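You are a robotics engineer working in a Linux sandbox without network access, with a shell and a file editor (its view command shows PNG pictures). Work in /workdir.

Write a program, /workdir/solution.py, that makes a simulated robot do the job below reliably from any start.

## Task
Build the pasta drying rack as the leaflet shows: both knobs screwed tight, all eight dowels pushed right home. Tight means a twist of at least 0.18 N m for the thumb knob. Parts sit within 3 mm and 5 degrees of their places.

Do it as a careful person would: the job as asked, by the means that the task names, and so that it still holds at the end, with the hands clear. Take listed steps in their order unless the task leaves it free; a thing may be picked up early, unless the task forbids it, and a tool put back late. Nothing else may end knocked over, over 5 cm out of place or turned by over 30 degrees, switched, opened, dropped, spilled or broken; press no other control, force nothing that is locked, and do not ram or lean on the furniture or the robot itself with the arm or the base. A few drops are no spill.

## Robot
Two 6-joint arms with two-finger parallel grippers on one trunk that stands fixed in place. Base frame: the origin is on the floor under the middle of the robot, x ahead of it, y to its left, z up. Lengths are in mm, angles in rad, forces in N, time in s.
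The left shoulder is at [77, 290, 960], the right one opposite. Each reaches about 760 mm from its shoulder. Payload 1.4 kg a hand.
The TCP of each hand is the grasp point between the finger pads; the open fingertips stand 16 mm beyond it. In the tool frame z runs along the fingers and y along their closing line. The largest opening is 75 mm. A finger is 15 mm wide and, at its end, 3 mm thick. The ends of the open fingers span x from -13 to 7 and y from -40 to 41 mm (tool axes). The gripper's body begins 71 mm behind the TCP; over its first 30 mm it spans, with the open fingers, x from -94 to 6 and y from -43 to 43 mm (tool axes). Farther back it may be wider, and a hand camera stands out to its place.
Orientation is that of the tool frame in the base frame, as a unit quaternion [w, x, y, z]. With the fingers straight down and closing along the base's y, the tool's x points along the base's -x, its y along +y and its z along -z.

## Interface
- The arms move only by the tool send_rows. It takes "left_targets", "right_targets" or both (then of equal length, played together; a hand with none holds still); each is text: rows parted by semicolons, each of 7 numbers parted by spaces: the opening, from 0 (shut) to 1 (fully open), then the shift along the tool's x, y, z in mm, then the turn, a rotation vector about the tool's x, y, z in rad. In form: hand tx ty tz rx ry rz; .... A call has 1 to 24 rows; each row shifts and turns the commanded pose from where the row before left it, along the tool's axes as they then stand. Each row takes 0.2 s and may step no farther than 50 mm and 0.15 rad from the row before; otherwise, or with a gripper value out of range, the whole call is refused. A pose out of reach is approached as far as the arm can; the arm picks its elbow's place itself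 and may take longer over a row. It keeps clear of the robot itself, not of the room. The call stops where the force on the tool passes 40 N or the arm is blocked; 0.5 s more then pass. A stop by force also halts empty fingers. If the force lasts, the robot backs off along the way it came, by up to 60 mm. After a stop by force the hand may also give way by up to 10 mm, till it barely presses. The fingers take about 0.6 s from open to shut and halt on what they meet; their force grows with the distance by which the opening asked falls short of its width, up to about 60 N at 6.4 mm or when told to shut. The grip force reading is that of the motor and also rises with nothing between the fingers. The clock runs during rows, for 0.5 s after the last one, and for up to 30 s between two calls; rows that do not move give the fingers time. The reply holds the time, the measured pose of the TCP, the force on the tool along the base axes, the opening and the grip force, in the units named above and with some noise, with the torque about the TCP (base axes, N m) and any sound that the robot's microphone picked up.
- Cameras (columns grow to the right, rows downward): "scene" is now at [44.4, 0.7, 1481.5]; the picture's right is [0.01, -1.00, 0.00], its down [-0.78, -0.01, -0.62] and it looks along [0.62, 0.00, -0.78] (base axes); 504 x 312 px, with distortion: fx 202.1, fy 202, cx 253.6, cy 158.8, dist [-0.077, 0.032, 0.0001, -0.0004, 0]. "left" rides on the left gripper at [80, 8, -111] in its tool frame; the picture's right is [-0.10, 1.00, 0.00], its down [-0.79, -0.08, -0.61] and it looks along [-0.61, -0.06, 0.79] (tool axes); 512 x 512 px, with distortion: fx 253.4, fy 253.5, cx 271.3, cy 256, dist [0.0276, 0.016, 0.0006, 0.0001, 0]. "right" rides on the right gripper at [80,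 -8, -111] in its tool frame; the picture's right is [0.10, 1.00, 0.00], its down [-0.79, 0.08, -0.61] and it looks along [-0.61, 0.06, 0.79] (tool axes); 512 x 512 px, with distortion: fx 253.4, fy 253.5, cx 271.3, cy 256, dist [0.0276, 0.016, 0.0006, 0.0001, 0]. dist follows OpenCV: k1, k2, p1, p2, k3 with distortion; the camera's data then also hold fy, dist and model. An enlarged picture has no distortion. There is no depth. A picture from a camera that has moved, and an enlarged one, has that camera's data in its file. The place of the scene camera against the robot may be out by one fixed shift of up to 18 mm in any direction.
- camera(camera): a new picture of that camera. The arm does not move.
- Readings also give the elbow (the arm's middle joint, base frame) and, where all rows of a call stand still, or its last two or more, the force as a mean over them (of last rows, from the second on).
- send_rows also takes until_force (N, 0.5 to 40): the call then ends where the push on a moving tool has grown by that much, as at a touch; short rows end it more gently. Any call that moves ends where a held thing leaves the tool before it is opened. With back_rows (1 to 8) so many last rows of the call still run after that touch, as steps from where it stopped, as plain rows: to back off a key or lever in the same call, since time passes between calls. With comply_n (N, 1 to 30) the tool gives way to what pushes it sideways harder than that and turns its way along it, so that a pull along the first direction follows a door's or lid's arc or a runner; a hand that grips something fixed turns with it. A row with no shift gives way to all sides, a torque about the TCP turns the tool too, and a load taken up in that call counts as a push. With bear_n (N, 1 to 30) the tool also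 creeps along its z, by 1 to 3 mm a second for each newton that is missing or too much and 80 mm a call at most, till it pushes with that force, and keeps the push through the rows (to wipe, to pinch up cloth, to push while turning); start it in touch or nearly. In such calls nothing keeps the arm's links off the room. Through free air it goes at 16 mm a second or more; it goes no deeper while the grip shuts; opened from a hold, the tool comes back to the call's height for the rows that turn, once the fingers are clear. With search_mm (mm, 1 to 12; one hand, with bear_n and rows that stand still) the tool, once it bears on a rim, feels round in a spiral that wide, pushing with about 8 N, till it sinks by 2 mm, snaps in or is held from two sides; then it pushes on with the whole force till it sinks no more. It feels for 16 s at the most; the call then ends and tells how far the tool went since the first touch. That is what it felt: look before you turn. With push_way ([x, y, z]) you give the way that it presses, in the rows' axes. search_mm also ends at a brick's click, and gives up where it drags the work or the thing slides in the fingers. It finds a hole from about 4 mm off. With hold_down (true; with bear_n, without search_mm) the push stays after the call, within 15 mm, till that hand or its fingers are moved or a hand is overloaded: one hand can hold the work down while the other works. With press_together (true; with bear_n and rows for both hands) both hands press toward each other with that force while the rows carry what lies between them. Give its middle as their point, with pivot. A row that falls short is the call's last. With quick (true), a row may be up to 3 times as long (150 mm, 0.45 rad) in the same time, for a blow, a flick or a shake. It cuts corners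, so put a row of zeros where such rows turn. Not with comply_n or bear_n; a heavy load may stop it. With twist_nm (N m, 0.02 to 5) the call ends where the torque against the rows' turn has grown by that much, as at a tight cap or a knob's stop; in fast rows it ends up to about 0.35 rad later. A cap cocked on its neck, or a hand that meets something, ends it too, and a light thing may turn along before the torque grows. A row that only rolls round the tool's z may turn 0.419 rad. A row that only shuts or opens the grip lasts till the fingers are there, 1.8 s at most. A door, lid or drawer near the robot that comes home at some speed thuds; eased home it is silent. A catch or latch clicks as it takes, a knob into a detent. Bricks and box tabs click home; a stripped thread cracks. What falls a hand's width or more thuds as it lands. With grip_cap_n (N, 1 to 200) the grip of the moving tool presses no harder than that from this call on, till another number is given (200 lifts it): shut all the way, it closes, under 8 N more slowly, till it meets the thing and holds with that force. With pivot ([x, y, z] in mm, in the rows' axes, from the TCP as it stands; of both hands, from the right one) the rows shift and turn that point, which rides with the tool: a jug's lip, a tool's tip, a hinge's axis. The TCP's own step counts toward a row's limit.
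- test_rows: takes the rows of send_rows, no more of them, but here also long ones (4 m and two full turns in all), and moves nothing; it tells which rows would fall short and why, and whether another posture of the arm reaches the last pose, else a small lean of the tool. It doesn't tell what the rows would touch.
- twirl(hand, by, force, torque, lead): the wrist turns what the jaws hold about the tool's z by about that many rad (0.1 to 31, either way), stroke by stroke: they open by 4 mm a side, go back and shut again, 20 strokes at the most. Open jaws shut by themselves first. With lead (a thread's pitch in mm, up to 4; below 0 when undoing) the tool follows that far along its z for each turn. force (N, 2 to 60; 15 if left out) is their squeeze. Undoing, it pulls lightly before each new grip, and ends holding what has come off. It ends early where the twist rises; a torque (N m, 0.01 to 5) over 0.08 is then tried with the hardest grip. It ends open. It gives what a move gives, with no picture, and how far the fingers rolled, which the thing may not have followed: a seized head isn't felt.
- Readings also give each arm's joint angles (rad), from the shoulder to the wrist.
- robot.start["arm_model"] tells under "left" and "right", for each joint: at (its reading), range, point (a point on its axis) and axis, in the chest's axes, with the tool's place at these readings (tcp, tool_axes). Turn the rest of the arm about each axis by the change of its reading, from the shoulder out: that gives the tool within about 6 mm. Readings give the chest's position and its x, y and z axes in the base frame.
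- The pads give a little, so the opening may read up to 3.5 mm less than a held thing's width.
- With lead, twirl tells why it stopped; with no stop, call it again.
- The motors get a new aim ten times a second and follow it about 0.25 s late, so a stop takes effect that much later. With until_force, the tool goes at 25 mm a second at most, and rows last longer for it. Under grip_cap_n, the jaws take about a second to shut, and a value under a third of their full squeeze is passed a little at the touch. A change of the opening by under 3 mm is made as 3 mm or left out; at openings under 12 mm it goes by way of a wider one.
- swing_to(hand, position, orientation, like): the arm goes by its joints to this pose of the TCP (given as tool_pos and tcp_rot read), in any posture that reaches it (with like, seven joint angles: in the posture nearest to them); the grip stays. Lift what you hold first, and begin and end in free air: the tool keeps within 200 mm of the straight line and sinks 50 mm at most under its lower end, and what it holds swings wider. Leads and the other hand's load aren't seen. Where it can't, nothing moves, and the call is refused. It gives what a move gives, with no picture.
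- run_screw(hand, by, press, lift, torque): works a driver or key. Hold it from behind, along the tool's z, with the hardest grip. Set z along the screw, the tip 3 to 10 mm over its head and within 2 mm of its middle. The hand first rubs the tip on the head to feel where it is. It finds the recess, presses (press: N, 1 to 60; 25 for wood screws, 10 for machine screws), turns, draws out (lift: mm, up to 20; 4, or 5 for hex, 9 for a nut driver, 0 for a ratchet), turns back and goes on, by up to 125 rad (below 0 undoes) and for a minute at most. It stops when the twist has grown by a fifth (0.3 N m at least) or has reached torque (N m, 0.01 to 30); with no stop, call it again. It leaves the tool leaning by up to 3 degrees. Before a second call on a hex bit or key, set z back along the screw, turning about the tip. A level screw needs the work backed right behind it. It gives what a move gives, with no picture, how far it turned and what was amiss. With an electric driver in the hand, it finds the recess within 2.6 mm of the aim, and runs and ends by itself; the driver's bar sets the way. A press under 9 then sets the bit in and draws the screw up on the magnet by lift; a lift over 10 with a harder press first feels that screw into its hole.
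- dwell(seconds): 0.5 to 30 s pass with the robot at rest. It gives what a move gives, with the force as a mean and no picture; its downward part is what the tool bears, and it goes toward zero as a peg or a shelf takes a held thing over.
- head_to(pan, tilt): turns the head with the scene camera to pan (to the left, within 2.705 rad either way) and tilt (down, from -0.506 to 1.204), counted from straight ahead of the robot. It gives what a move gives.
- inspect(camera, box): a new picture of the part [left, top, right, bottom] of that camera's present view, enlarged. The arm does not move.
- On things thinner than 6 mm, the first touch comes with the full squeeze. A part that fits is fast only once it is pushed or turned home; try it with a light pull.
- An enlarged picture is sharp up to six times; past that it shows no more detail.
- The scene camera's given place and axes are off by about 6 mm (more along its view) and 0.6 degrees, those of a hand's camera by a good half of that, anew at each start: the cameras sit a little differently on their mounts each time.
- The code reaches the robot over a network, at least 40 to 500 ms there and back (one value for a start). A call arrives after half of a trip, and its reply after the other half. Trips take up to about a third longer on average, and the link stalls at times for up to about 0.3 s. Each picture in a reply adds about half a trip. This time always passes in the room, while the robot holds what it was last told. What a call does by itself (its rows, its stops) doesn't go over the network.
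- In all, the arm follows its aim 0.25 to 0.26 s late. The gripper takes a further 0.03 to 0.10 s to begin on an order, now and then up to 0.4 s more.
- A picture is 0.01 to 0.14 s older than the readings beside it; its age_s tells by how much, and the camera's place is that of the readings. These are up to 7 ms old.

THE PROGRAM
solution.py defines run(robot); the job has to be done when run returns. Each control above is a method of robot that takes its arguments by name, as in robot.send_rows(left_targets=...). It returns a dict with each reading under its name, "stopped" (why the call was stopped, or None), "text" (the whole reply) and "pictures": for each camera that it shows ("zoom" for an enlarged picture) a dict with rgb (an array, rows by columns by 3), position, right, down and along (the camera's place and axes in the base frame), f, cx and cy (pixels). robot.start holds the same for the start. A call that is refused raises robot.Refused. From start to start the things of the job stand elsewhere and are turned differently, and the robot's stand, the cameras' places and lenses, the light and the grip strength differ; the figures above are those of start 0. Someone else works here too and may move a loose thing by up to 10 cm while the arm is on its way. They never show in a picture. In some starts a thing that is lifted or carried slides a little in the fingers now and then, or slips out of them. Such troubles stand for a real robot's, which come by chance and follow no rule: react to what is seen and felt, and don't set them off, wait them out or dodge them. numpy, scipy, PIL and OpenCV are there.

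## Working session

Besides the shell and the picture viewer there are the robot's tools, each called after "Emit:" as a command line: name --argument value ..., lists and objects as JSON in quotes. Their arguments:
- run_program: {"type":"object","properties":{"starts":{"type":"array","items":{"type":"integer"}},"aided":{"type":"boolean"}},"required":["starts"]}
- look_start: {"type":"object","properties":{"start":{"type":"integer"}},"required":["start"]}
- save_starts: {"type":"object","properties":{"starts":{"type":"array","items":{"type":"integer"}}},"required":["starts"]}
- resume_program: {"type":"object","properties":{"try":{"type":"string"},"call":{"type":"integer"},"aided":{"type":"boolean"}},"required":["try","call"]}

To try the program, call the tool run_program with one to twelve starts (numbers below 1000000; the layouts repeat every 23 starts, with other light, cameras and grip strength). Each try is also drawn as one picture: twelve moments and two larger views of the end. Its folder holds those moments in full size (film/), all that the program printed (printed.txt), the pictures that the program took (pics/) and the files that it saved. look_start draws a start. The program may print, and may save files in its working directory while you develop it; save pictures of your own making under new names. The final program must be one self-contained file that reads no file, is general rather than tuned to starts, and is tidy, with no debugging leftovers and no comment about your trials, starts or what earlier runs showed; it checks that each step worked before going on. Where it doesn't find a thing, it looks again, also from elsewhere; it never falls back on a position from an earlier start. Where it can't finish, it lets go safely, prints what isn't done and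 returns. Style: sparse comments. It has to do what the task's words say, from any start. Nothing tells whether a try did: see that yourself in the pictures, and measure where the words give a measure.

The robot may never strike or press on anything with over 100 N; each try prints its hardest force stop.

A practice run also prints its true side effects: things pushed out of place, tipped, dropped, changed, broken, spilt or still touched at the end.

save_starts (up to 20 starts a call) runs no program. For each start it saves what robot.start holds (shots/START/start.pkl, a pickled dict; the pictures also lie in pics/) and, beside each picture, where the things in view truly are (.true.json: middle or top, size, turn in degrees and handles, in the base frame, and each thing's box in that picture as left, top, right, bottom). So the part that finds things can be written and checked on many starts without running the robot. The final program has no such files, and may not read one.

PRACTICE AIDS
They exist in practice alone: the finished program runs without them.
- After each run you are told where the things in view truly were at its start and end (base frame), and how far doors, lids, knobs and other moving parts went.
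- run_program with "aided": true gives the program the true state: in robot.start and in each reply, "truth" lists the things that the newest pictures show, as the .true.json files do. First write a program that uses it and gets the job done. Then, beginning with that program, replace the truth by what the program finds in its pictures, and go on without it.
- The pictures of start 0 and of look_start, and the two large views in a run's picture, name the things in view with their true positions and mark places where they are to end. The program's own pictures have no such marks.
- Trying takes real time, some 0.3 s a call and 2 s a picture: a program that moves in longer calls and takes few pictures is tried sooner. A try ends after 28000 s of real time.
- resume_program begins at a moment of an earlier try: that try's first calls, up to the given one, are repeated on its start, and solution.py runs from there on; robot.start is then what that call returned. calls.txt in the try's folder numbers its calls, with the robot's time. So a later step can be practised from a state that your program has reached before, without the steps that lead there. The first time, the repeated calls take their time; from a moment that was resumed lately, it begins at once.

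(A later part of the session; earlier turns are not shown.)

```bash
cd /workdir; cat src/a_geometry.py src/b_shapes.py src/c_picture.py src/d_model.py
```

```text
from collections import Counter
from contextlib import contextmanager, suppress
from itertools import islice

import cv2
import numpy as np
from scipy.sparse.csgraph import dijkstra
from scipy.spatial import ConvexHull
from scipy.spatial.distance import cdist
from scipy.spatial.transform import Rotation

EX, EY, EZ = np.eye(3)
DEG = np.pi / 180


def unit(v):
    v = np.asarray(v, float)
    return v / np.maximum(np.linalg.norm(v, axis=-1, keepdims=True), 1e-9)


def skew(v):
    return np.array([[0, -v[2], v[1]], [v[2], 0, -v[0]], [-v[1], v[0], 0]], float)


def rot(v):
    return cv2.Rodrigues(np.asarray(v, float).reshape(3, 1))[0]


def rotvec(R):
    w = np.array([R[2, 1] - R[1, 2], R[0, 2] - R[2, 0], R[1, 0] - R[0, 1]]) / 2
    s, c = np.linalg.norm(w), (np.trace(R) - 1) / 2
    if s > 1e-6:
        return w * np.arctan2(s, c) / s
    return w if c > 0 else cv2.Rodrigues(R)[0].ravel()


def from_quaternion(q):
    q = unit(q)
    K = skew(q[1:])
    return np.eye(3) + 2 * q[0] * K + 2 * K @ K


def orthonormal(M):
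    u, _, vt = np.linalg.svd(np.asarray(M, float))
    return u @ vt


def pose(R=None, p=(0, 0, 0)):
    X = np.eye(4)
    if R is not None:
        X[:3, :3] = R
    X[:3, 3] = p
    return X


def shift(*p):
    return pose(None, p[0] if len(p) == 1 else p)


def flat(p, yaw=0.0):
    return pose(rot(EZ * yaw), p)


def turned(axis, degrees):
    return pose(rot(axis * degrees * DEG))


def turn_about(point, w):
    R = rot(w)
    return pose(R, point - R @ point)


def inv(X):
    return pose(X[:3, :3].T, -X[:3, :3].T @ X[:3, 3])


def apply(X, P):
    return np.asarray(P, float) @ X[:3, :3].T + X[:3, 3]


def adjoint(X):
    """Maps a twist (shift, turn) in the axes of X to one about the origin of the outer frame."""
    A = np.zeros((6, 6))
    A[:3, :3] = A[3:, 3:] = X[:3, :3]
    A[:3, 3:] = skew(X[:3, 3]) @ X[:3, :3]
    return A


def gap(A, B):
    """Shift and turn that lead from pose A to pose B, in the outer axes."""
    return B[:3, 3] - A[:3, 3], rotvec(B[:3, :3] @ A[:3, :3].T)


def between(A, B, t):
    d, w = gap(A, B)
    return pose(rot(w * t) @ A[:3, :3], A[:3, 3] + d * t)


def heading(X):
    return np.arctan2(X[1, 0], X[0, 0])


def wrap(angle, period):
    return (angle + period / 2) % period - period / 2


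def lean(X):
    return np.arccos(np.clip(X[2, 2], -1, 1))


def tool_axes(yaw, pitch, roll=0.0):
    """Fingers along the heading yaw and pitch below level; at roll 0 they close level, camera beneath."""
    return rot(EZ * yaw) @ rot(EY * (pitch + np.pi / 2)) @ rot(EZ * roll)


def corners(lo, hi):
    return np.array([[x, y, z] for x in (lo[0], hi[0]) for y in (lo[1], hi[1]) for z in (lo[2], hi[2])], float)


def planes_of(points):
    return np.unique(ConvexHull(points).equations.round(5), axis=0)


def box_planes(lo, hi):
    return np.vstack([np.c_[np.eye(3), -np.asarray(hi, float)], np.c_[-np.eye(3), np.asarray(lo, float)]])


def behind(P, eye, planes, grow):
    """Which points the convex solid, grown by so much, hides from the eye."""
    at_p = P @ planes[:, :3].T + planes[:, 3] - grow
    rate = (planes[:, :3] @ eye + planes[:, 3] - grow) - at_p
    t = -at_p / np.where(np.abs(rate) < 1e-9, 1e-9, rate)
    enter = np.where(rate < 0, t, 0).max(1)
    leave = np.where(rate >= 0, t, 1).min(1)
    return leave > np.maximum(enter, 0)


def box_distance(P, X, lo, hi):
    """Signed distance of points from a box that stands at pose X."""
    p = (P - X[:3, 3]) @ X[:3, :3]
    d = np.maximum(lo - p, p - hi)
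    return np.linalg.norm(np.maximum(d, 0), axis=-1) + np.minimum(d.max(-1), 0)
from a_geometry import *

# Sizes of the kit in mm.
BOARD = np.array([320.0, 840.0, 12.0])
FOOT = np.array([250.0, 120.0, 20.0])
BEAM = np.array([240.0, 44.0, 30.0])
POST_SPAN = 100.0
SOCKET, BEVEL = 16.4, 0.7
TENON, POST_TOP, STUD_TOP = 18.0, 188.0, 224.0
HOLES = (63.0, 21.0, -21.0, -63.0)
DOWEL_R, DOWEL_HALF, DOWEL_REST, HOLE_DEPTH, CHAMFER = 6.0, 75.0, 14.0, 20.0, 1.5
DROOP = 2 * DEG
KNOB_H, THREAD_TURNS = 17.0, 5.5


class Edges:
    """Collects outline samples: place, direction, way into the surface, the model's own doubt, and the edge's number."""

    def __init__(self, eye, step, shade):
        self.eye, self.step, self.shade, self.rows = eye, step, shade, []

    def add(self, P, along, inward, doubt):
        row = np.zeros((len(P), 11))
        row[:, :3], row[:, 3:6], row[:, 6:9], row[:, 9:] = P, along, inward, (doubt, len(self.rows))
        self.rows.append(row)

    def points(self, a, b):
        n = int(np.clip(np.linalg.norm(b - a) / self.step, 2, 400))
        return a + (b - a) * ((np.arange(n) + 0.5) / n)[:, None]

    def line(self, a, b, inward, doubt=0.1):
        a, b = np.asarray(a, float), np.asarray(b, float)
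        self.add(self.points(a, b), unit(b - a), inward, doubt)

    def box(self, lo, hi, round_r=0.0, keep=lambda axis, middle: True, doubt=0.1):
        ends, E = np.array([lo, hi], float), np.eye(3)
        for axis in range(3):
            i, j = (axis + 1) % 3, (axis + 2) % 3
            for si in (0, 1):
                for sj in (0, 1):
                    a, b = ends.copy()
                    a[i] = b[i] = ends[si, i]
                    a[j] = b[j] = ends[sj, j]
                    ni, nj = E[i] * (2 * si - 1), E[j] * (2 * sj - 1)
                    sight = self.eye - a
                    sees_i, sees_j = sight @ ni > 0, sight @ nj > 0
                    if not (sees_i or sees_j) or not keep(axis, (a + b) / 2):
                        continue
                    if sees_i and sees_j:
                        out, extra = unit(ni + nj), round_r * 0.4
                    else:
                        out, extra = unit(np.cross(E[axis], sight)), 0.0
                        out = out * np.sign(out @ (ni + nj))
                    inset = (out - ni - nj) * round_r
                    self.line(a + inset, b + inset, -out if sees_i != sees_j else nj - ni, doubt + extra)

    def ring(self, centre, normal, radius, hole=False, doubt=0.1, far_side=False):
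        """The rim of a round face, or of a hole in a face; from behind, a face shows only its near half."""
        centre, normal = np.asarray(centre, float), np.asarray(normal, float)
        facing = (self.eye - centre) @ normal > 0
        if hole and not facing:
            return
        u = unit(np.cross(normal, [0.3, 0.5, 0.8]))
        n = int(np.clip(2 * np.pi * radius / self.step, 12, 120))
        t = np.arange(n)[:, None] * 2 * np.pi / n
        out = u * np.cos(t) + np.cross(normal, u) * np.sin(t)
        if far_side or not facing:
            toward = unit(np.cross(normal, np.cross(self.eye - centre, normal)))
            out = out[out @ toward * (-1 if facing else 1) > 0.25]
        inward = out if hole else -out if facing else -normal
        self.add(centre + out * radius, np.cross(normal, out), inward, doubt)

    def rod(self, a, b, radius, doubt=0.1):
        a, b = np.asarray(a, float), np.asarray(b, float)
        axis = unit(b - a)
        sight = self.eye - a
        sight = sight - axis * (sight @ axis)
        c = min(radius / max(np.linalg.norm(sight), 1e-6), 1.0)
        for side in (-1, 1):
            out = unit(sight) * c + side * np.cross(axis, unit(sight)) * np.sqrt(1 - c * c)
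            fades = 0.8 * (out @ self.shade > 0.3)
            self.line(a + out * (radius - fades), b + out * (radius - fades), -out, max(doubt, fades))


class Shape:
    """Boxes serve for clearance, solids for hiding, outline() for fitting to pictures.

    A part goes to its seat along way; its tips meet their counterparts when it is depth short of home.
    There it keeps some play (mm and degrees) about its pivot.
    Its handles are (cost, pose) of places where fingers can close along y; rest is how it lies well on a level top.
    """
    colour, boxes, solids, exposed, weight, middle, along = None, (), (), False, 0.0, (0, 0, 0), EX
    width, opening, way, depth, push, tips = 0.0, 0.0, -EZ, 0.0, 3.5, [(0, 0, 0)]
    pivot, play = (0, 0, 0), ((0.1, 0.1, 0.3), (0.3, 0.3, 0))
    symmetries, handles, rest = [np.eye(4)], (), np.eye(4)

    def __init__(self):
        self.boxes = [(np.array(lo, float), np.array(hi, float)) for lo, hi in self.boxes]
        self.solids = self.solids or [box_planes(lo, hi) for lo, hi in self.boxes]
        self.corners = np.vstack([corners(lo, hi) for lo, hi in self.boxes])

    def outline(self, e):
        pass

    def centre_line(self, near):
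        """Points of it that end midway between the pads when it is gripped near there."""
        return [near * EX + EX * along for along in (-5, 5)]

    def across(self, way):
        """Its width for fingers that close along this way."""
        return self.width

    def settled(self, out):
        """How it sits against its seat when it is let go so far from home."""
        return shift(-self.way * out)

    def balls(self):
        found = []
        for lo, hi in self.boxes:
            cell = np.clip(np.min(hi - lo), 8, 16)
            count = np.ceil((hi - lo) / cell - 0.01).astype(int)
            size = (hi - lo) / count
            grid = np.stack(np.meshgrid(*map(np.arange, count), indexing="ij"), -1).reshape(-1, 3)
            found.append(np.c_[lo + (grid + 0.5) * size, np.full(len(grid), size.max() * 0.55)])
        return np.vstack(found)


def prism(axis, start, end, radius):
    t = np.arange(12) * np.pi / 6
    planes = np.zeros((14, 4))
    planes[:12, (axis + 1) % 3], planes[:12, (axis + 2) % 3], planes[:12, 3] = np.cos(t), np.sin(t), -radius * 0.96
    planes[12:, axis], planes[12:, 3] = (1, -1), (-end, start)
    return planes


class Board(Shape):
    """Origin in the middle of its top; x points away from the robot."""
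    colour = "blue"
    boxes = [(-BOARD * [0.5, 0.5, 1], BOARD * [0.5, 0.5, 0])]

    def outline(self, e):
        for s in (-1, 1):
            x, y = s * BOARD[0] / 2, s * BOARD[1] / 2
            e.line([x, 40 - BOARD[1] / 2, 0], [x, BOARD[1] / 2 - 40, 0], -s * EX, 0.8)
            e.line([40 - BOARD[0] / 2, y, 0], [BOARD[0] / 2 - 40, y, 0], -s * EY, 0.8)


class Foot(Shape):
    """Origin in its middle; x runs along it."""
    colour = "red"
    boxes = [(-FOOT / 2, FOOT / 2)]

    def outline(self, e):
        e.box(-FOOT / 2, FOOT / 2)
        if e.eye[2] > FOOT[2] / 2:
            for x in (-POST_SPAN, POST_SPAN):
                for out in (EX, -EX, EY, -EY):
                    middle = np.array([x, 0, FOOT[2] / 2]) + out * (SOCKET / 2 + BEVEL)
                    sight = e.eye - middle
                    if sight @ (EZ - out) > 0:
                        middle = middle + (sight / sight[2] - out - EZ) * BEVEL
                    half = np.cross(EZ, out) * SOCKET * 0.42
                    e.line(middle - half, middle + half, out, 0.2)


class Beam(Shape):
    """Origin in its middle; x runs along it, z along the studs' holes."""
    colour, weight, width, opening = "red", 1.8, BEAM[1], 62.0
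    depth, tips = STUD_TOP - POST_TOP, [(x, 0, -BEAM[2] / 2) for x in (-POST_SPAN, POST_SPAN)]
    pivot, play = (0, 0, TENON - POST_TOP - BEAM[2] / 2), ((0.3, 0.3, 0.15), (0.25, 0.05, 0.3))
    boxes, rest = [(-BEAM / 2, BEAM / 2)], shift(0, 0, BEAM[2] / 2)
    symmetries = [turned(EZ, a) @ turned(EX, b) for a in (0, 180) for b in (0, 180)]
    handles = [(abs(abs(x) - 45) / 600, shift(x, 0, 0) @ turned(EX, a)) for x in (-70, -45, 0, 45, 70) for a in (0, 90)]

    def across(self, way):
        return BEAM[np.abs(way).argmax()]

    def outline(self, e):
        e.box(-BEAM / 2, BEAM / 2)
        for s in (-1, 1):
            for x in HOLES:
                e.ring([x, s * BEAM[1] / 2, 0], s * EY, 7.0, hole=True, doubt=0.45)
            for x in (-POST_SPAN, POST_SPAN):
                e.ring([x, 0, s * BEAM[2] / 2], s * EZ, 3.3, hole=True)


class Post(Shape):
    """Origin at the tenon's end; z runs up to the stud."""
    colour, weight, middle, width, opening, depth = "wood", 0.7, (0, 0, 105), 24.0, 50.0, TENON
    along, pivot, play = EZ, (0, 0, TENON), ((0.2, 0.2, 0.1), (0.15, 0.15, 0.8))
    boxes = [((-8, -8, 0), (8, 8, TENON)), ((-12, -12, TENON), (12, 12, POST_TOP)),
             ((-3, -3, POST_TOP), (3, 3, STUD_TOP))]
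    solids = [box_planes((-7.6, -7.6, 0.3), (7.6, 7.6, TENON)),
              box_planes((-11.4, -11.4, TENON + 0.6), (11.4, 11.4, POST_TOP - 0.6)), prism(2, POST_TOP, STUD_TOP - 1, 2.6)]
    symmetries, rest = [turned(EZ, a) for a in range(0, 360, 90)], shift(-103, 0, 12) @ turned(EY, 90)
    handles = [(cost, shift(0, 0, z)) for cost, z in ((0.04, 45), (0, 75), (0.08, 110), (0.1, 142), (0.12, 170))]

    def centre_line(self, near):
        return [near * EZ + EZ * along for along in (-5, 5)]

    def outline(self, e):
        e.box(*self.boxes[0], 0.8, lambda axis, middle: middle[2] < TENON - 1)
        e.box(*self.boxes[1], 1.5)
        e.rod(EZ * (POST_TOP + 2), EZ * (STUD_TOP - 1.5), 2.8, 0.25)


class Dowel(Shape):
    """Origin in its middle; x runs along it."""
    colour, weight, width, opening = "wood", 0.1, 2 * DOWEL_R, 30.0
    way, depth, push, tips = EX, HOLE_DEPTH, 0.5, [(DOWEL_HALF, 0, 0)]
    pivot, play = (DOWEL_HALF - HOLE_DEPTH / 2, 0, 0), ((0.3, 0.2, 0.15), (0, 0.25, 1.6))
    boxes = [((-DOWEL_HALF, -DOWEL_R, -DOWEL_R), (DOWEL_HALF, DOWEL_R, DOWEL_R))]
    solids = [prism(0, CHAMFER - DOWEL_HALF, DOWEL_HALF - CHAMFER, DOWEL_R - 0.7)]
    symmetries, rest = [turned(EZ, a) @ turned(EX, b) for a in (0, 180) for b in range(-180, 180, 10)], shift(0, 0, DOWEL_R)
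    handles = [(0.03 * (x == 0), shift(x, 0, 0)) for x in (-45, 0, 45)]

    def settled(self, out):
        return turn_about(np.array(self.pivot), -EY * DROOP / max(1 - out / 17, 0.3)) @ super().settled(out)

    def outline(self, e):
        e.rod(EX * (2 - DOWEL_HALF), EX * (DOWEL_HALF - 2), DOWEL_R)
        for s in (-1, 1):
            facing = unit(e.eye - s * EX * DOWEL_HALF)[0] * s
            back = CHAMFER * (abs(facing) > 0.7)
            e.ring(s * EX * (DOWEL_HALF - back), s * EX, DOWEL_R - CHAMFER + back, doubt=0.15, far_side=facing > 0)


class Knob(Shape):
    """Origin in the middle of its underside."""
    colour, weight, middle, width, opening, along = "plain", 0.1, (0, 0, 8), 31.0, 50.0, None
    boxes = [((-15, -15, 0), (15, 15, KNOB_H))]
    solids = [prism(2, 0.3, 13, 14.3), prism(2, 13, KNOB_H - 0.3, 11.4)]
    symmetries, handles = [turned(EZ, a) for a in range(-180, 180, 10)], [(0, shift(0, 0, 7))]

    def centre_line(self, near):
        return [EZ * 2, EZ * 12]

    def outline(self, e):
        e.ring(EZ * KNOB_H, EZ, 11.6, doubt=0.3)
        e.ring(EZ * 13.5, EZ, 14.6, doubt=0.4)
        e.ring(EZ * 0, -EZ, 15.2, doubt=0.6)
        e.ring(EZ * 0, -EZ, 3.4, hole=True, doubt=0.3)
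        e.rod(EZ * 1, EZ * 12, 15.4, 0.6)


class Fingers(Shape):
    """The open fingers as their own camera sees them, in the tool frame."""
    colour, exposed = "dark", True
    boxes = [((-30, -40, -40), (6, 40, 16))]

    def outline(self, e):
        for s in (-1, 1):
< truncated lines 395-534 >
...self.owners]

    def restore(self, snapshot):
        self.P = snapshot[0].copy()
        for owner, (value, parent) in zip(self.owners, snapshot[1]):
            owner.value, owner.parent = value.copy(), parent
        self.version += 1

    def root(self):
        scale = np.sqrt(np.diag(self.P) + 1e-14)
        w, V = np.linalg.eigh(self.P / np.outer(scale, scale))
        return scale[:, None] * V * np.sqrt(np.maximum(w, 0))

    def measure(self, H, residual, sigma):
        H = np.atleast_2d(H)
        gain = self.P @ H.T @ np.linalg.inv(H @ self.P @ H.T + np.eye(len(H)) * sigma ** 2)
        self.correct(gain @ np.atleast_1d(residual))
        self.P -= gain @ H @ self.P
        self.P = (self.P + self.P.T) / 2


def spread(shifts, degrees):
    return np.r_[np.broadcast_to(shifts, 3), np.broadcast_to(degrees, 3) * DEG]


class Body:
    """A rigid thing whose pose is held relative to what carries it."""

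    def __init__(self, filt, parent, local, sigmas, shape=None, name=""):
        self.filter, self.parent, self.value, self.shape, self.name = filt, parent, local.copy(), shape, name
        self.index = filt.add(self, sigmas)
        self.cast, self.known, self.fitted = np.zeros(2), True, False

    def correct(self, d):
        self.value = self.value @ pose(rot(d[3:]), d[:3])

    def pose(self):
        return self.value if self.parent is None else self.parent.pose() @ self.value

    def point(self, *p):
        return apply(self.pose(), p or (0, 0, 0))

    def jacobian(self):
        J = np.zeros((6, len(self.filter.P))) if self.parent is None else self.parent.jacobian()
        J[:, self.index] += adjoint(self.pose())
        return J

    def carried_by(self, other):
        return other in (self, self.parent) or (isinstance(self.parent, Body) and self.parent.carried_by(other))

    def is_known(self):
        return self.known and (not isinstance(self.parent, Body) or self.parent.is_known())

    def relabel(self, symmetry):
        """Turns its own axes by one of its symmetries."""
        A, P = adjoint(inv(symmetry)), self.filter.P
        P[self.index, :] = A @ P[self.index, :]
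        P[:, self.index] = P[:, self.index] @ A.T
        self.value = self.value @ symmetry

    def attach(self, parent):
        X, P = self.pose(), self.filter.P
        rows = adjoint(inv(X)) @ (self.jacobian() - parent.jacobian())
        P[self.index, :] = rows @ P
        P[:, self.index] = P @ rows.T
        self.parent, self.value = parent, inv(parent.pose()) @ X

    def place(self, parent, local, sigmas):
        """Forgets what was known of its pose."""
        P = self.filter.P
        P[self.index, :] = P[:, self.index] = 0
        P[self.index, self.index] = np.diag(np.square(sigmas))
        self.parent, self.value, self.known = parent, local.copy(), True

    def loosen(self, sigmas, frame=None):
        """Admits that it may have moved; sigmas count in its own axes or in those of a pose in the base frame."""
        A = np.eye(6) if frame is None else adjoint(inv(self.pose()) @ frame)
        self.filter.P[self.index, self.index] += A @ np.diag(np.square(sigmas)) @ A.T

    def pin(self, point, way, level, sigma):
        """Tells the filter where one of its points lies along a direction of what carries it."""
        local_way = self.value[:3, :3].T @ way
        H = np.zeros(len(self.filter.P))
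        H[self.index] = np.r_[local_way, np.cross(point, local_way)]
        self.filter.measure(H, level - apply(self.value, point) @ way, sigma)

    def rows_against(self, other, point):
        """How one of its points moves relative to another body with the filter's errors, in the base axes."""
        J = self.jacobian() - other.jacobian()
        return J[:3] - skew(self.point(*point)) @ J[3:]


FINGER = [
    [(6, 0, 16), (-7, 0, 16), (6, 2.5, 16), (-7, 2.5, 16), (6, 0, -7), (-29, 0, -7), (6, 7.5, -7), (-24, 7.5, -7)],
    [(6, 0, -7), (-29, 0, -7), (6, 7.5, -7), (-24, 7.5, -7), (7, 0, -52), (-62, 0, -52), (7, 23.5, -52), (-55, 23.5, -52)],
    corners((-94, 0, -68), (8, 23.5, -48)),
]
FINGER_BALLS = np.array([
    (3.5, 1.4, 13.5, 2.4), (-4.5, 1.4, 13.5, 2.4), (3, 2, 7, 3), (-3, 2, 7, 3), (-11, 2, 7, 3), (2, 3, -1, 3.8), (-8, 3, -1, 3.8),
    (-18, 3, -1, 3.8), (1, 4.5, -10, 5), (-12, 4.5, -10, 5), (-25, 4.5, -10, 5), (-1, 7, -22, 7.5), (-16, 7, -22, 7.5),
    (-31, 7, -22, 7.5), (-3, 10, -38, 10.5), (-24, 10, -38, 10.5), (-45, 10, -38, 10.5), (-5, 12, -56, 13),
    (-30, 12, -56, 13), (-56, 12, -56, 13), (-82, 12, -58, 13)])
PALM = ((-94, -46, -101), (9, 46, -58))
HAND_BALLS = np.array(
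    [(x, y, z, 17) for x in (-80, -56, -30, -6) for y in (-31, -10, 10, 31) for z in (-73, -88)]
    + [(-44, 0, z, 37) for z in (-115, -140, -166)] + [(x, 0, -119, 12) for x in (0, 15, 30, 45, 60)] + [(86, 0, -119, 26)], float)
MASSES = (1.4, 1.0, 0.45, 0.4, 0.75)
STIFFNESS = np.array([80, 80, 80, 10, 10, 10.0])
FRICTION = 0.6 * DEG


def hand_balls(width):
    fingers = FINGER_BALLS + [0, width / 2, 0, 0]
    return np.vstack([HAND_BALLS, fingers, fingers * [1, -1, 1, 1]])


class Arm:
    """Kinematics of one arm, with its joint offsets, sag, base play and a little unexplained wander."""
    WANDER = np.array([0.07, 0.05, 0.05, 0.09, 0.14, 0.2]) * DEG

    def __init__(self, filt, start, side):
        self.filter, self.side, self.sign = filt, side, 1 if side == "right" else -1
        self.parent = self.held = None
        model = start["arm_model"][side]
        chest = pose(orthonormal(np.array(start["chest axes"]).T), start["chest position"])
        self.at, self.range = np.array(model["at"])[JOINTS], np.array(model["range"])[JOINTS]
        self.points = apply(chest, np.array(model["point"])[JOINTS])
        self.axes = unit(np.array(model["axis"])[JOINTS] @ chest[:3, :3].T)
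        self.tool = chest @ pose(orthonormal(np.array(model["tool_axes"]).T), model["tcp"])
        self.value = np.r_[np.zeros(11), 0.04 * DEG, 0.3 * DEG, 0.12 * DEG, np.zeros(6)]
        self.index = filt.add(self, np.r_[5, 5, 5, np.array([0.8, 0.8, 1, 1.5, 1.5, 2, 2, 2, 0.04, 0.3, 0.05]) * DEG, self.WANDER])
        self.measure_links()
        self.q, self.slack, self.width, self.read_pose, self.cached = self.at.copy(), 0.0, FULL_OPEN, self.tool, None
        self.read(start)
        self.aim, self.opening, self.in_step = self.read_pose, min(self.width / FULL_OPEN, 1.0), False
        self.mount = inv(self.tool) @ camera_pose(start["pictures"][side])
        self.camera = Body(filt, self, self.mount, spread((2.1, 2.1, 3.7), 0.25), name=side)
        self.fingers = Body(filt, self, np.eye(4), spread(0.25, 0), Fingers(), "fingers")
        self.finger_solids = [(s, planes_of(np.array(piece, float) * [1, s, 1])) for piece in FINGER for s in (-1, 1)]

    def stand(self):
        """How far the whole arm is truly shifted and tilted from where its readings put it."""
        return shift(self.value[:3]) @ turn_about(self.points[0], np.r_[self.value[3:5], 0])

    def frames(self, Q):
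        """Displacement of each link from its place at the start, for rows of joint angles."""
        Q = np.atleast_2d(Q) - self.at
        G, out = self.stand(), np.empty((len(Q), 6, 4, 4))
        for j in range(6):
            K, t = skew(self.axes[j]), Q[:, j, None, None]
            step = np.zeros((len(Q), 4, 4))
            step[:, :3, :3] = np.eye(3) + np.sin(t) * K + (1 - np.cos(t)) * (K @ K)
            step[:, :3, 3], step[:, 3, 3] = self.points[j] - step[:, :3, :3] @ self.points[j], 1
            out[:, j] = G = G @ step
        return out

    def fk(self, q):
        return self.frames(q)[0, 5] @ self.tool

    def as_read(self, q):
        """The pose that the robot reckons for these joint angles."""
        return inv(self.stand()) @ self.fk(q)

    def motors_for(self, read_pose):
        return self.ik(self.stand() @ read_pose)[0]

    def joints(self, q):
        G = self.frames(q)[0]
        return np.einsum("jab,jb->ja", G[:, :3, :3], self.points) + G[:, :3, 3], np.einsum("jab,jb->ja", G[:, :3, :3], self.axes)

    def measure_links(self):
        zero = np.array([0, 0, np.pi / 2, 0, np.pi / 2, 0])
        P, A = self.joints(zero)
        X, G = self.fk(zero), self.frames(zero)[0]
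        self.base = flat(P[0] * [1, 1, 0], np.arctan2(-A[1][0], A[1][1]))
        wrist = P[5] + A[5] * ((P[4] - P[5]) @ A[5])
        self.wrist_in_tool, self.zero_axes = apply(inv(X), wrist), self.base[:3, :3].T @ X[:3, :3]
        self.shoulder, elbow, bend, tip = apply(inv(self.base), [P[1], P[2], P[3], wrist])[:, ::2]
        self.links = [np.linalg.norm(elbow - self.shoulder), np.linalg.norm(bend - elbow), np.linalg.norm(tip - bend)]
        self.crank = np.arctan2(*(bend - elbow)[::-1])
        runs = [(1, P[1], P[2], 48, 6), (2, P[2] + EZ * 45, P[3], 44, 6), (3, P[3], P[4], 38, 2)]
        self.link_balls = [(j, apply(inv(G[j]), np.linspace(a, b, n)), r) for j, a, b, r, n in runs]
        self.link_solids = [(1, inv(G[1]), box_planes(P[1] - 48, P[2] + 48)), (2, inv(G[2]), box_planes(P[2] - 45, P[3] + 42)),
                            (3, inv(G[3]), box_planes(P[3] - 36, P[4] + 36))]

    def ik(self, X):
        """Joint angles for tool poses (elbow up), and the least margin to a limit in rad; below 0 if out of reach."""
        X = inv(self.stand() @ self.base) @ np.asarray(X)
        R = X[..., :3, :3]
        W = R @ self.wrist_in_tool + X[..., :3, 3]
        yaw = np.arctan2(W[..., 1], W[..., 0])
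        M = R @ self.zero_axes.T
        c, s = np.cos(yaw)[..., None], np.sin(yaw)[..., None]
        ahead, across = c * M[..., 0, :] + s * M[..., 1, :], c * M[..., 1, :] - s * M[..., 0, :]
        dip = np.arctan2(-M[..., 2, 0], ahead[..., 0])
        x = np.hypot(W[..., 0], W[..., 1]) - self.links[2] * np.cos(dip) - self.shoulder[0]
        z = W[..., 2] + self.links[2] * np.sin(dip) - self.shoulder[1]
        a, b = self.links[:2]
        cosine = (x * x + z * z - a * a - b * b) / (2 * a * b)
        bend = np.arccos(np.clip(cosine, -1, 1))
        upper = np.arctan2(x, z) - np.arctan2(b * np.sin(bend), a + b * np.cos(bend))
        elbow = bend + self.crank
        Q = np.stack([self.sign * yaw, upper, elbow, dip + np.pi / 2 - upper - elbow,
                      np.pi / 2 - self.sign * np.arcsin(np.clip(across[..., 0], -1, 1)),
                      self.sign * np.arctan2(-across[..., 2], across[..., 1])], -1)
        room = np.minimum(Q - self.range[:, 0], self.range[:, 1] - Q)
        room[..., 4] -= 0.1
        return Q, np.minimum(room.min(-1), np.where(cosine < 1, (bend - 0.3) / 2, 0.85 - cosine))

    def torques(self, q, force, point):
        P, A = self.joints(q)
        return (A * np.cross(point - P, force)).sum(1) / 1000

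    def error_terms(self, q, load=0.0):
        """The joints' errors are this matrix times the arm's parameters."""
        P, A = self.joints(q)
        centres = np.vstack([(P[1:5] + P[2:6]) / 2, apply(self.fk(q), (-30, 0, -100))])
        torque = np.array([sum(-0.00981 * MASSES[k] * A[j] @ np.cross(centres[k] - P[j], EZ) for k in range(max(j - 1, 0), 5))
                           for j in range(6)]) + load
        big = np.arange(6) < 3
        return np.c_[np.eye(6), (torque - [0, 8, 6, 0, 0, 0]) * big, torque * ~big, np.eye(6)[0] * self.slack, np.eye(6)]

    def errors(self, q, load=0.0):
        return self.error_terms(q, load) @ self.value[5:]

    def load(self):
        """The torques that the surroundings put on the joints, judged from how far these trail their aim."""
        lag = self.lag()
        return -STIFFNESS * (lag - np.clip(lag, -FRICTION, FRICTION))

    def lag(self):
        return self.motors_for(self.aim) - self.motors_for(self.read_pose)

    def read(self, reply):
        self.width = reply[self.side + "_grip_width"]
        self.moved_to(np.array(reply[self.side + "_joint angles"])[JOINTS],
                      pose(from_quaternion(reply[self.side + "_tcp_rot"]), reply[self.side + "_tool_pos"]))

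    def read_camera(self, picture):
        X = camera_pose(picture) @ inv(self.mount)
        self.moved_to(self.q + self.motors_for(X) - self.motors_for(self.read_pose), X)

    def moved_to(self, q, read_pose):
        self.slack = np.clip(self.slack - (q[0] - self.q[0]) / (0.2 * DEG) * (abs(q[0] - self.q[0]) > 0.0015), -1, 1)
        moved = np.abs(q - self.q).max()
        if moved > 0.0025:
            self.wander(np.exp(-0.008 - moved / 0.25))
        self.q, self.read_pose, self.cached = q, read_pose, None

    def wander(self, keep, scale=1.0):
        P, part = self.filter.P, slice(self.index.stop - 6, self.index.stop)
        P[part, :] *= keep
        P[:, part] *= keep
        P[part, part] += np.diag((self.WANDER * scale) ** 2 * (1 - keep ** 2))
        self.value[-6:] *= keep
        self.cached = None

    def correct(self, d):
        self.value = self.value + d

    def state(self):
        if self.cached is None:
            self.cached = {"terms": self.error_terms(self.q, self.load()), "rest": inv(self.as_read(self.q)) @ self.read_pose, "version": None}
        if self.cached["version"] != self.filter.version:
            q = self.q + self.cached["terms"] @ self.value[5:]
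            self.cached.update(version=self.filter.version, q=q, pose=self.fk(q) @ self.cached["rest"], joints=self.joints(q))
        return self.cached

    def pose(self):
        return self.state()["pose"]

    def true_q(self):
        return self.state()["q"]

    def jacobian(self):
        P, A = self.state()["joints"]
        J = np.zeros((6, len(self.filter.P)))
        J[:, self.index] = np.c_[adjoint(shift(P[0]))[:, :5], np.vstack([np.cross(P, A).T, A.T]) @ self.state()["terms"]]
        return J

    def solids(self):
        """Convex pieces as (pose, planes, doubt in mm)."""
        X, G = self.pose(), self.frames(self.true_q())[0]
        half = self.width / 2 if self.held is None else self.held.shape.across(self.held.value[1, :3]) / 2 + 1.2
        found = [(X @ shift(0, s * half, 0), planes, 1.5) for s, planes in self.finger_solids]
        found += [(X, box_planes(*PALM), 2), (X @ shift(-44, 0, 0), prism(2, -200, -100, 36), 2)]
        camera = [(X @ shift(0, -4 * self.sign, 0), box_planes((-15, -8, -128), (75, 8, -108)), 0),
                  (self.camera.pose(), box_planes((-14, -14, -27), (14, 14, 1)), 0)]
        return found, camera + [(G[j] @ rest, planes, 3) for j, rest, planes in self.link_solids]

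    def balls(self, Q, width, load=None):
        """Centres (postures, balls, 3) and radii of balls that cover the arm, the hand and its load."""
        G = self.frames(Q)
        hand = np.vstack([hand_balls(width)] + ([] if load is None else [load]))
        groups = self.link_balls + [(5, apply(self.tool, hand[:, :3]), hand[:, 3])]
        centres = [points @ G[:, j, :3, :3].transpose(0, 2, 1) + G[:, j, None, :3, 3] for j, points, _ in groups]
        return np.concatenate(centres, 1), np.concatenate([np.broadcast_to(r, len(points)) for _, points, r in groups])
```

```bash
cd /workdir; tail -n 12 src/b_shapes.py; cat src/c_picture.py; head -n 36 src/d_model.py; cat src/e_fit.py
```

```text
        for s in (-1, 1):
            for a, b, inward in (((8.55, 39.3, 8.7), (8.55, 41.9, -6), -s * EY), ((8.55, 43.5, -15), (8.55, 53.85, -40), -s * EY),
                                 ((-10.4, 37.13, 7), (-32.9, 37.13, -26), EX)):
                e.line(np.multiply(a, (1, s, 1)), np.multiply(b, (1, s, 1)), inward, 0.05)


class Holder(Shape):
    boxes = [((-16.5, -16.5, 0), (16.5, 16.5, 16))]


class Rest(Shape):
    boxes = [((-57, -22, 0), (-47, 22, 12)), ((47, -22, 0), (57, 22, 12))]
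from b_shapes import *

BOARD_HUE = np.array([-0.19, 0.18])


def soft(x):
    return 1 / (1 + np.exp(-np.clip(x, -20, 20)))


def hues(rgb, cast=(0.0, 0.0)):
    log = np.log(rgb + 5)
    return log[..., 0] - log[..., 1] - cast[0], log[..., 2] - log[..., 1] - cast[1]


def likeness(rgb, colour, cast):
    """How well pixels suit a material, from 0 to 1."""
    u, v = hues(rgb, cast)
    if colour == "blue":
        return soft((v - u - 0.16) / 0.04)
    if colour == "red":
        return soft((u - 0.17) / 0.04) * soft((u + 0.9 * v - 0.03) / 0.03)
    if colour == "wood":
        return soft((u - v - 0.33) / 0.05) * soft((0.04 - u - 0.9 * v) / 0.03)
    if colour == "plain":
        return np.maximum(likeness(rgb, "dark", cast), likeness(rgb, "grey", cast))
    if colour == "grey":
        return soft((0.2 - u + v) / 0.04) * soft((0.16 + u - v) / 0.04)
    return soft((105 - rgb.max(-1)) / 9) * soft((0.42 - u + v) / 0.05) * soft((0.36 + u - v) / 0.05)


def colour_cast(rgb):
    """The camera's cast, judged from the largest bluish patch, which is the board."""
    smooth = cv2.blur(rgb, (3, 3))
    u, v = hues(smooth)
    mask = (v - u > 0.09) & (smooth[..., 1] > 70) & (smooth.max(-1) < 250)
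    count, labels, stats, _ = cv2.connectedComponentsWithStats(mask.astype(np.uint8), connectivity=4)
    if count < 2 or stats[1:, 4].max() < 1500:
        return None
    mask = labels == 1 + stats[1:, 4].argmax()
    mask &= v - u >= np.median((v - u)[mask])
    return np.array([np.median(u[mask]), np.median(v[mask])]) - BOARD_HUE * 1.08


def camera_pose(picture):
    return pose(orthonormal(np.array([picture["right"], picture["down"], picture["along"]]).T), picture["position"])


class View:
    def __init__(self, picture, camera):
        self.rgb = np.ascontiguousarray(picture["rgb"], np.float32)
        self.size = np.array(self.rgb.shape[1::-1])
        self.f = np.array([picture["f"], picture.get("fy") or picture["f"]], float)
        self.c = np.array([picture["cx"], picture["cy"]], float)
        self.dist = np.zeros(5)
        if picture.get("dist") is not None:
            self.dist[:len(picture["dist"])] = picture["dist"][:5]
        self.camera = camera

    def project(self, P):
        """Pixels and depths of points."""
        p = apply(inv(self.camera.pose()), P)
        z = np.maximum(p[..., 2], 1e-3)
        x, y = np.clip(p[..., 0] / z, -50, 50), np.clip(p[..., 1] / z, -50, 50)
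        k1, k2, p1, p2, k3 = self.dist
        r = np.minimum(x * x + y * y, 3)
        g = 1 + r * (k1 + r * (k2 + r * k3))
        xy = np.stack([x * g + 2 * p1 * x * y + p2 * (r + 2 * x * x), y * g + p1 * (r + 2 * y * y) + 2 * p2 * x * y], -1)
        return xy * self.f + self.c, p[..., 2]

    def shows(self, P, border=4):
        uv, depth = self.project(P)
        return (depth > 20) & (uv > border).all(-1) & (uv < self.size - 1 - border).all(-1)

    def on_level(self, uv, z):
        K = np.array([[self.f[0], 0, self.c[0]], [0, self.f[1], self.c[1]], [0, 0, 1]])
        xy = cv2.undistortPoints(np.asarray(uv, float).reshape(-1, 1, 2), K, self.dist).reshape(-1, 2)
        C = self.camera.pose()
        rays = np.c_[xy, np.ones(len(xy))] @ C[:3, :3].T
        return C[:3, 3] + rays * ((z - C[2, 3]) / rays[:, 2])[:, None]

    def sample(self, uv):
        uv = np.clip(uv, -10, 5000).astype(np.float32)
        return cv2.remap(self.rgb, uv[..., 0], uv[..., 1], cv2.INTER_LINEAR, borderMode=cv2.BORDER_REPLICATE)

    def profiles(self, uv, normal, reach, colour):
        """Edge strength along each normal from -reach to reach: raw, and weighed by the colour on the inner side."""
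        steps = np.arange(-reach - 3, reach + 4.0)
        tangent = normal[:, ::-1] * [-1, 1]
        rgb = sum(self.sample((uv + k * tangent)[:, None] + steps[:, None] * normal[:, None]) for k in (-2, -1, 0, 1, 2)) / 5
        rise = np.linalg.norm(rgb[:, 4:-2] - rgb[:, 2:-4], axis=2) / 2
        strength = np.maximum(rise - 1.2, 0) / (rgb[:, 3:-3].mean(2) + 25)
        strength = strength / (strength + 0.045)
        inner = rgb[:, :-6] if colour in ("dark", "plain") else rgb[:, 1:-5]
        suits = likeness(inner, colour, self.camera.cast)
        if colour != "blue":
            suits = np.maximum(suits, 0.6 * soft((45 - inner.max(-1)) / 6))
        if colour in ("red", "wood"):
            u, v = hues(inner, self.camera.cast)
            suits = np.maximum(suits, 0.5 * soft((u - v - 0.2) / 0.05))
        if colour == "wood":
            suits = np.maximum(suits, 0.7 * soft((inner[..., :2].min(-1) - 215) / 6))
        return rise, strength * (0.3 + 0.7 * suits)
from c_picture import *

JOINTS = [0, 1, 3, 4, 5, 6]
FULL_OPEN = 75.0
TRUNK = np.array([((-200, -420, 795), (172, 420, 872)), ((-200, -70, 0), (70, 70, 1500))], float)


class Filter:
    """One Kalman filter for the errors of arms, cameras and parts together."""

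    def __init__(self):
        self.P, self.owners, self.version = np.zeros((0, 0)), [], 0

    def add(self, owner, sigmas):
        n, m = len(self.P), len(sigmas)
        self.P = np.pad(self.P, (0, m))
        self.P[n:, n:] = np.diag(np.square(sigmas))
        self.owners.append(owner)
        return slice(n, n + m)

    def correct(self, delta):
        for owner in self.owners:
            owner.correct(delta[owner.index])
        self.version += 1

    def snapshot(self):
        return self.P.copy(), [(owner.value.copy(), owner.parent) for owner in self.owners]

    def restore(self, snapshot):
        self.P = snapshot[0].copy()
        for owner, (value, parent) in zip(self.owners, snapshot[1]):
            owner.value, owner.parent = value.copy(), parent
        self.version += 1

    def root(self):
        scale = np.sqrt(np.diag(self.P) + 1e-14)
from d_model import *

SAMPLE_PX = 7.0


def borne_out(samples, miss):
    return np.clip((samples["strength"] - 0.1) / 0.2, 0, 1) * (np.abs(miss) < 0.8 + 1.3 * samples["sigma"])


def agreement(report):
    """The share of all outlines in a fit's report that was found; 0 if too little was in view."""
    seen = sum(seen for _, seen in report.values())
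    return sum(agree * seen for agree, seen in report.values()) / seen if seen > 8 else 0.0


class World:
    """What is known of the robot and the parts, and how pictures improve it."""

    def __init__(self, start):
        self.filter = Filter()
        self.arms = {side: Arm(self.filter, start, side) for side in ("left", "right")}
        self.head = self.board = None
        self.bodies = []
        self.rng = np.random.default_rng(0)

    def add(self, name, shape, parent, local, sigmas):
        self.bodies.append(Body(self.filter, parent, local, sigmas, shape, name))
        return self.bodies[-1]

    def read(self, reply):
        for arm in self.arms.values():
            arm.read(reply)

    def occluders(self, camera, without=None):
        found = [(b.pose(), planes, -0.25) for b in self.bodies if b.known and b is not without for planes in b.shape.solids]
        for arm in self.arms.values():
            hand, rest = arm.solids()
            own = arm.camera is camera
            if arm is not without:
                found += [(X, planes, doubt if own else doubt + 2) for X, planes, doubt in hand + ([] if own else rest)]
        return found

    def hidden(self, eye, P, occluders):
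        out = np.zeros(len(P), bool)
        for X, planes, grow in occluders:
            back = inv(X)
            out |= behind(apply(back, P), apply(back, eye), planes, grow)
        return out

    def samples(self, view, bodies):
        """Visible outline samples of the bodies, with their rows in the filter."""
        camera = view.camera
        eye, C, camera_rows = camera.point(), camera.pose(), camera.jacobian()
        parts = []
        for k, body in enumerate(bodies):
            X = body.pose()
            local_eye = apply(inv(X), eye)
            near = max(min(box_distance(local_eye, np.eye(4), lo, hi) for lo, hi in body.shape.boxes), 90)
            edges = Edges(local_eye, SAMPLE_PX * near / view.f[0], -X[2, :3] * (body.parent is self.board))
            body.shape.outline(edges)
            if edges.rows:
                rows = np.vstack(edges.rows)
                rows = np.c_[apply(X, rows[:, :3]), rows[:, 3:6] @ X[:3, :3].T, rows[:, 6:9] @ X[:3, :3].T, rows[:, 9:],
                             np.full(len(rows), k), np.full(len(rows), edges.step)]
                parts.append(rows[view.shows(rows[:, :3])])
        rows = np.vstack(parts + [np.zeros((0, 13))])
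        if not bodies[0].shape.exposed:
            rows = rows[~self.hidden(eye, rows[:, :3], self.occluders(camera))]
        P = rows[:, :3]
        uv, depth = view.project(P)
        along = (view.project(P + rows[:, 3:6] * 0.1)[0] - uv) * 10
        normal = unit(along[:, ::-1] * [-1, 1])
        normal *= np.where(((view.project(P + rows[:, 6:9] * 0.1)[0] - uv) * normal).sum(1) > 0, -1, 1)[:, None]
        slope = np.stack([((view.project(P + e * 0.1)[0] - uv) * normal).sum(1) * 10 for e in np.eye(3)], 1)
        twist_rows, owner = np.c_[slope, np.cross(P, slope)], rows[:, 11].astype(int)
        H = np.zeros((len(P), len(self.filter.P)))
        for k in np.unique(owner):
            H[owner == k] = twist_rows[owner == k] @ (bodies[k].jacobian() - camera_rows)
        sigma = np.hypot(0.3, rows[:, 9] * view.f[0] / depth)
        share = np.minimum(np.linalg.norm(along, axis=1) * rows[:, 12] / SAMPLE_PX, 1)
        first = np.diff(rows[:, 10] + 1000 * owner, prepend=-1) != 0
        return {"uv": uv, "normal": normal, "H": H, "sigma": sigma, "share": share, "owner": owner, "first": first}

    def responses(self, view, bodies, s, reach):
        rise, score = np.zeros((2, len(s["uv"]), 2 * reach + 1), np.float32)
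        for k in np.unique(s["owner"]):
            mine = s["owner"] == k
            rise[mine], score[mine] = view.profiles(s["uv"][mine], s["normal"][mine], reach, bodies[k].shape.colour)
        return rise, score

    def search(self, views, bodies, root):
        """A wide search over the likeliest errors; returns the best one in units of the filter's root."""
        sets = [self.samples(view, bodies) for view in views]
        B = np.vstack([s["H"] for s in sets]) @ root
        if len(B) < 8:
            return np.zeros(len(root))
        share = np.concatenate([s["share"] for s in sets])
        _, size, axes = np.linalg.svd(B * np.sqrt(share / share.sum())[:, None], full_matrices=False)
        axes = axes[:int(np.clip((size > 0.35).sum(), 1, 12))]
        B = B @ axes.T
        typical = np.percentile(np.linalg.norm(B, axis=1), 85)
        if typical < 1.0:
            return np.zeros(len(root))
        reach = int(np.clip(3.2 * typical + 3, 6, 110))
        score = np.vstack([self.responses(view, bodies, s, reach)[1] for view, s in zip(views, sets)])
        score *= (score >= cv2.dilate(score, np.ones((1, 3)))) * share[:, None]
        keep = self.rng.permutation(len(B))[:450]
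        B, score, rows = B[keep], score[keep], np.arange(len(keep))
        worth = np.clip(share.sum() / 1.5, 12, 90) / share[keep].sum()
        best, width = np.zeros((1, len(axes))), 1.3
        for _ in range(9):
            blur = max(typical * width * 0.17, 1.0)
            offsets = np.arange(-int(2.5 * blur), int(2.5 * blur) + 1)
            field = np.zeros_like(score)
            for k in offsets[::max(1, int(blur / 4))]:
                wide = cv2.dilate(score, np.ones((1, max(1, int(blur / 4)) | 1))) if blur >= 8 else score
                np.maximum(field, np.roll(wide, k, 1) * np.float32(np.exp(-0.5 * (k / blur) ** 2)), out=field)
            field[:, [0, -1]] = 0
            step = self.rng.standard_normal((1200, len(axes))) * width * self.rng.uniform(0.3, 1.2, (1200, 1))
            step *= self.rng.random(step.shape) < 0.7
            tried = np.vstack([best, best[self.rng.integers(len(best), size=1200)] + step])
            at = np.clip(tried @ B.T + reach + 0.5, 0, 2 * reach).astype(int)
            merit = field[rows, at].sum(1) * worth - 0.3 * (tried ** 2).sum(1)
            best, width = tried[np.argsort(-merit)[:12]], max(width * 0.62, 0.7 / typical)
        return best[0] @ axes

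    def matches(self, view, bodies, reach):
        """Samples with the offset of the nearest good edge and its strength."""
        s = self.samples(view, bodies)
        rise, score = self.responses(view, bodies, s, reach + 1)
        offsets = np.arange(-reach, reach + 1)
        peak = (rise[:, 1:-1] >= rise[:, :-2]) & (rise[:, 1:-1] > rise[:, 2:])
        merit = peak * score[:, 1:-1] * np.exp(-0.5 * (offsets / np.hypot(0.45 * reach, s["sigma"])[:, None]) ** 2)
        at, rows = merit.argmax(1), np.arange(len(merit))
        a, b, c = rise[rows, at], rise[rows, at + 1], rise[rows, at + 2]
        s["offset"] = offsets[at] + np.clip(0.5 * (a - c) / np.minimum(a - 2 * b + c, -1e-6), -0.5, 0.5)
        s["strength"] = score[rows, at + 1] * (merit[rows, at] > 0)
        return s

    def solve(self, views, bodies):
        root = self.filter.root()
        total = self.search(views, bodies, root)
        self.filter.correct(root @ total)
        for reach, slack in ((5, 1.5), (4, 0.8), (3, 0.3), (3, 0.0)):
            sets = [self.matches(view, bodies, reach) for view in views]
            s = {key: np.concatenate([one[key] for one in sets]) for key in sets[0]}
            B, step = s["H"] @ root, np.zeros(len(root))
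            rows, starts = np.c_[B, s["offset"]], np.flatnonzero(s["first"])
            for _ in range(3):
                miss = (s["offset"] - B @ step) / (s["sigma"] + slack)
                weight = 0.25 * s["share"] * np.clip(s["strength"] / 0.5, 0, 1) ** 2 / s["sigma"] ** 2 / (1 + (miss / 1.8) ** 2) ** 2
                # The samples of one edge share a bias as large as their own error.
                pull = np.add.reduceat(rows * weight[:, None], starts)
                give = 1 / (np.add.reduceat(weight, starts) + 1 / s["sigma"][starts] ** 2)
                normal = (rows.T * weight) @ rows - (pull.T * give) @ pull
                A = np.eye(len(root)) + normal[:-1, :-1]
                step = np.linalg.solve(A, normal[:-1, -1] - total)
            self.filter.correct(root @ step)
            total += step
        good = borne_out(s, s["offset"] - B @ step)
        seen = np.bincount(s["owner"], s["share"], len(bodies))
        agree = np.bincount(s["owner"], s["share"] * good, len(bodies)) / np.maximum(seen, 1e-6)
        return root @ np.linalg.solve(A, root.T), dict(zip(bodies, zip(agree, seen))), np.linalg.norm(total)

    def fit(self, views, bodies=None, least=0.45):
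        """Fits the model to pictures of one moment. Returns (share of outline found, samples in view) for each body."""
        bodies = [b for b in bodies or self.bodies if b.known and b.shape.colour and views]
        before, report = self.filter.snapshot(), {}
        while bodies:
            P, verdict, self.surprise = self.solve(views, bodies)
            report.update(verdict)
            doubtful = [b for b in bodies if verdict[b][0] < least and verdict[b][1] > 3]
            if not doubtful:
                self.filter.P = P
                break
            self.filter.restore(before)
            worst = min(verdict[b][0] for b in doubtful)
            bodies = [b for b in bodies if verdict[b][1] > 0 and not (b in doubtful and verdict[b][0] < worst + 0.15)]
        return report

    def support(self, views, body, way, unseen=0.0):
        """How well the pictures bear out those edges that tell a body's place along one of its own directions, 0 to 1."""
        sets = [self.matches(view, [body], 3) for view in views]
        s = {key: np.concatenate([one[key] for one in sets]) for key in sets[0]}
        telling = s["share"] * (s["H"][:, body.index][:, :3] @ way) ** 2
        return telling @ borne_out(s, s["offset"]) / telling.sum() if telling.sum() > 1 else unseen

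    def fit_best(self, views, bodies, changes, edge=3.0, lead=0.02, judge=None):
        """Fits after each of the changes and keeps the best outcome; a later one has to be clearly better."""
        before, best = self.filter.snapshot(), None
        for change in changes:
            self.filter.restore(before)
            change()
            report = self.fit(views, bodies)
            merit = judge() if judge else sum((agree - 0.5) * seen for agree, seen in report.values())
            if best is None or merit > best[0] + edge + lead * abs(best[0]):
                best = merit, report, self.filter.snapshot()
        self.filter.restore(best[2])
        return best[1]

    def fit_along(self, views, body, reach):
        """Tries other places along a long part if little else than its long edges agrees. Returns a report if it does."""
        along = body.shape.along
        if along is None or not views or self.support(views, body, along, 1.0) > 0.62:
            return {}

        def slide(distance):
            body.correct(np.r_[along * distance, 0, 0, 0])
            body.loosen(spread(0.3 + 4 * along, 0.2) * bool(distance))

        return self.fit_best(views, [body], [lambda d=d: slide(d) for d in sorted(range(-reach, reach + 1, 9), key=abs)], 6.0)
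```

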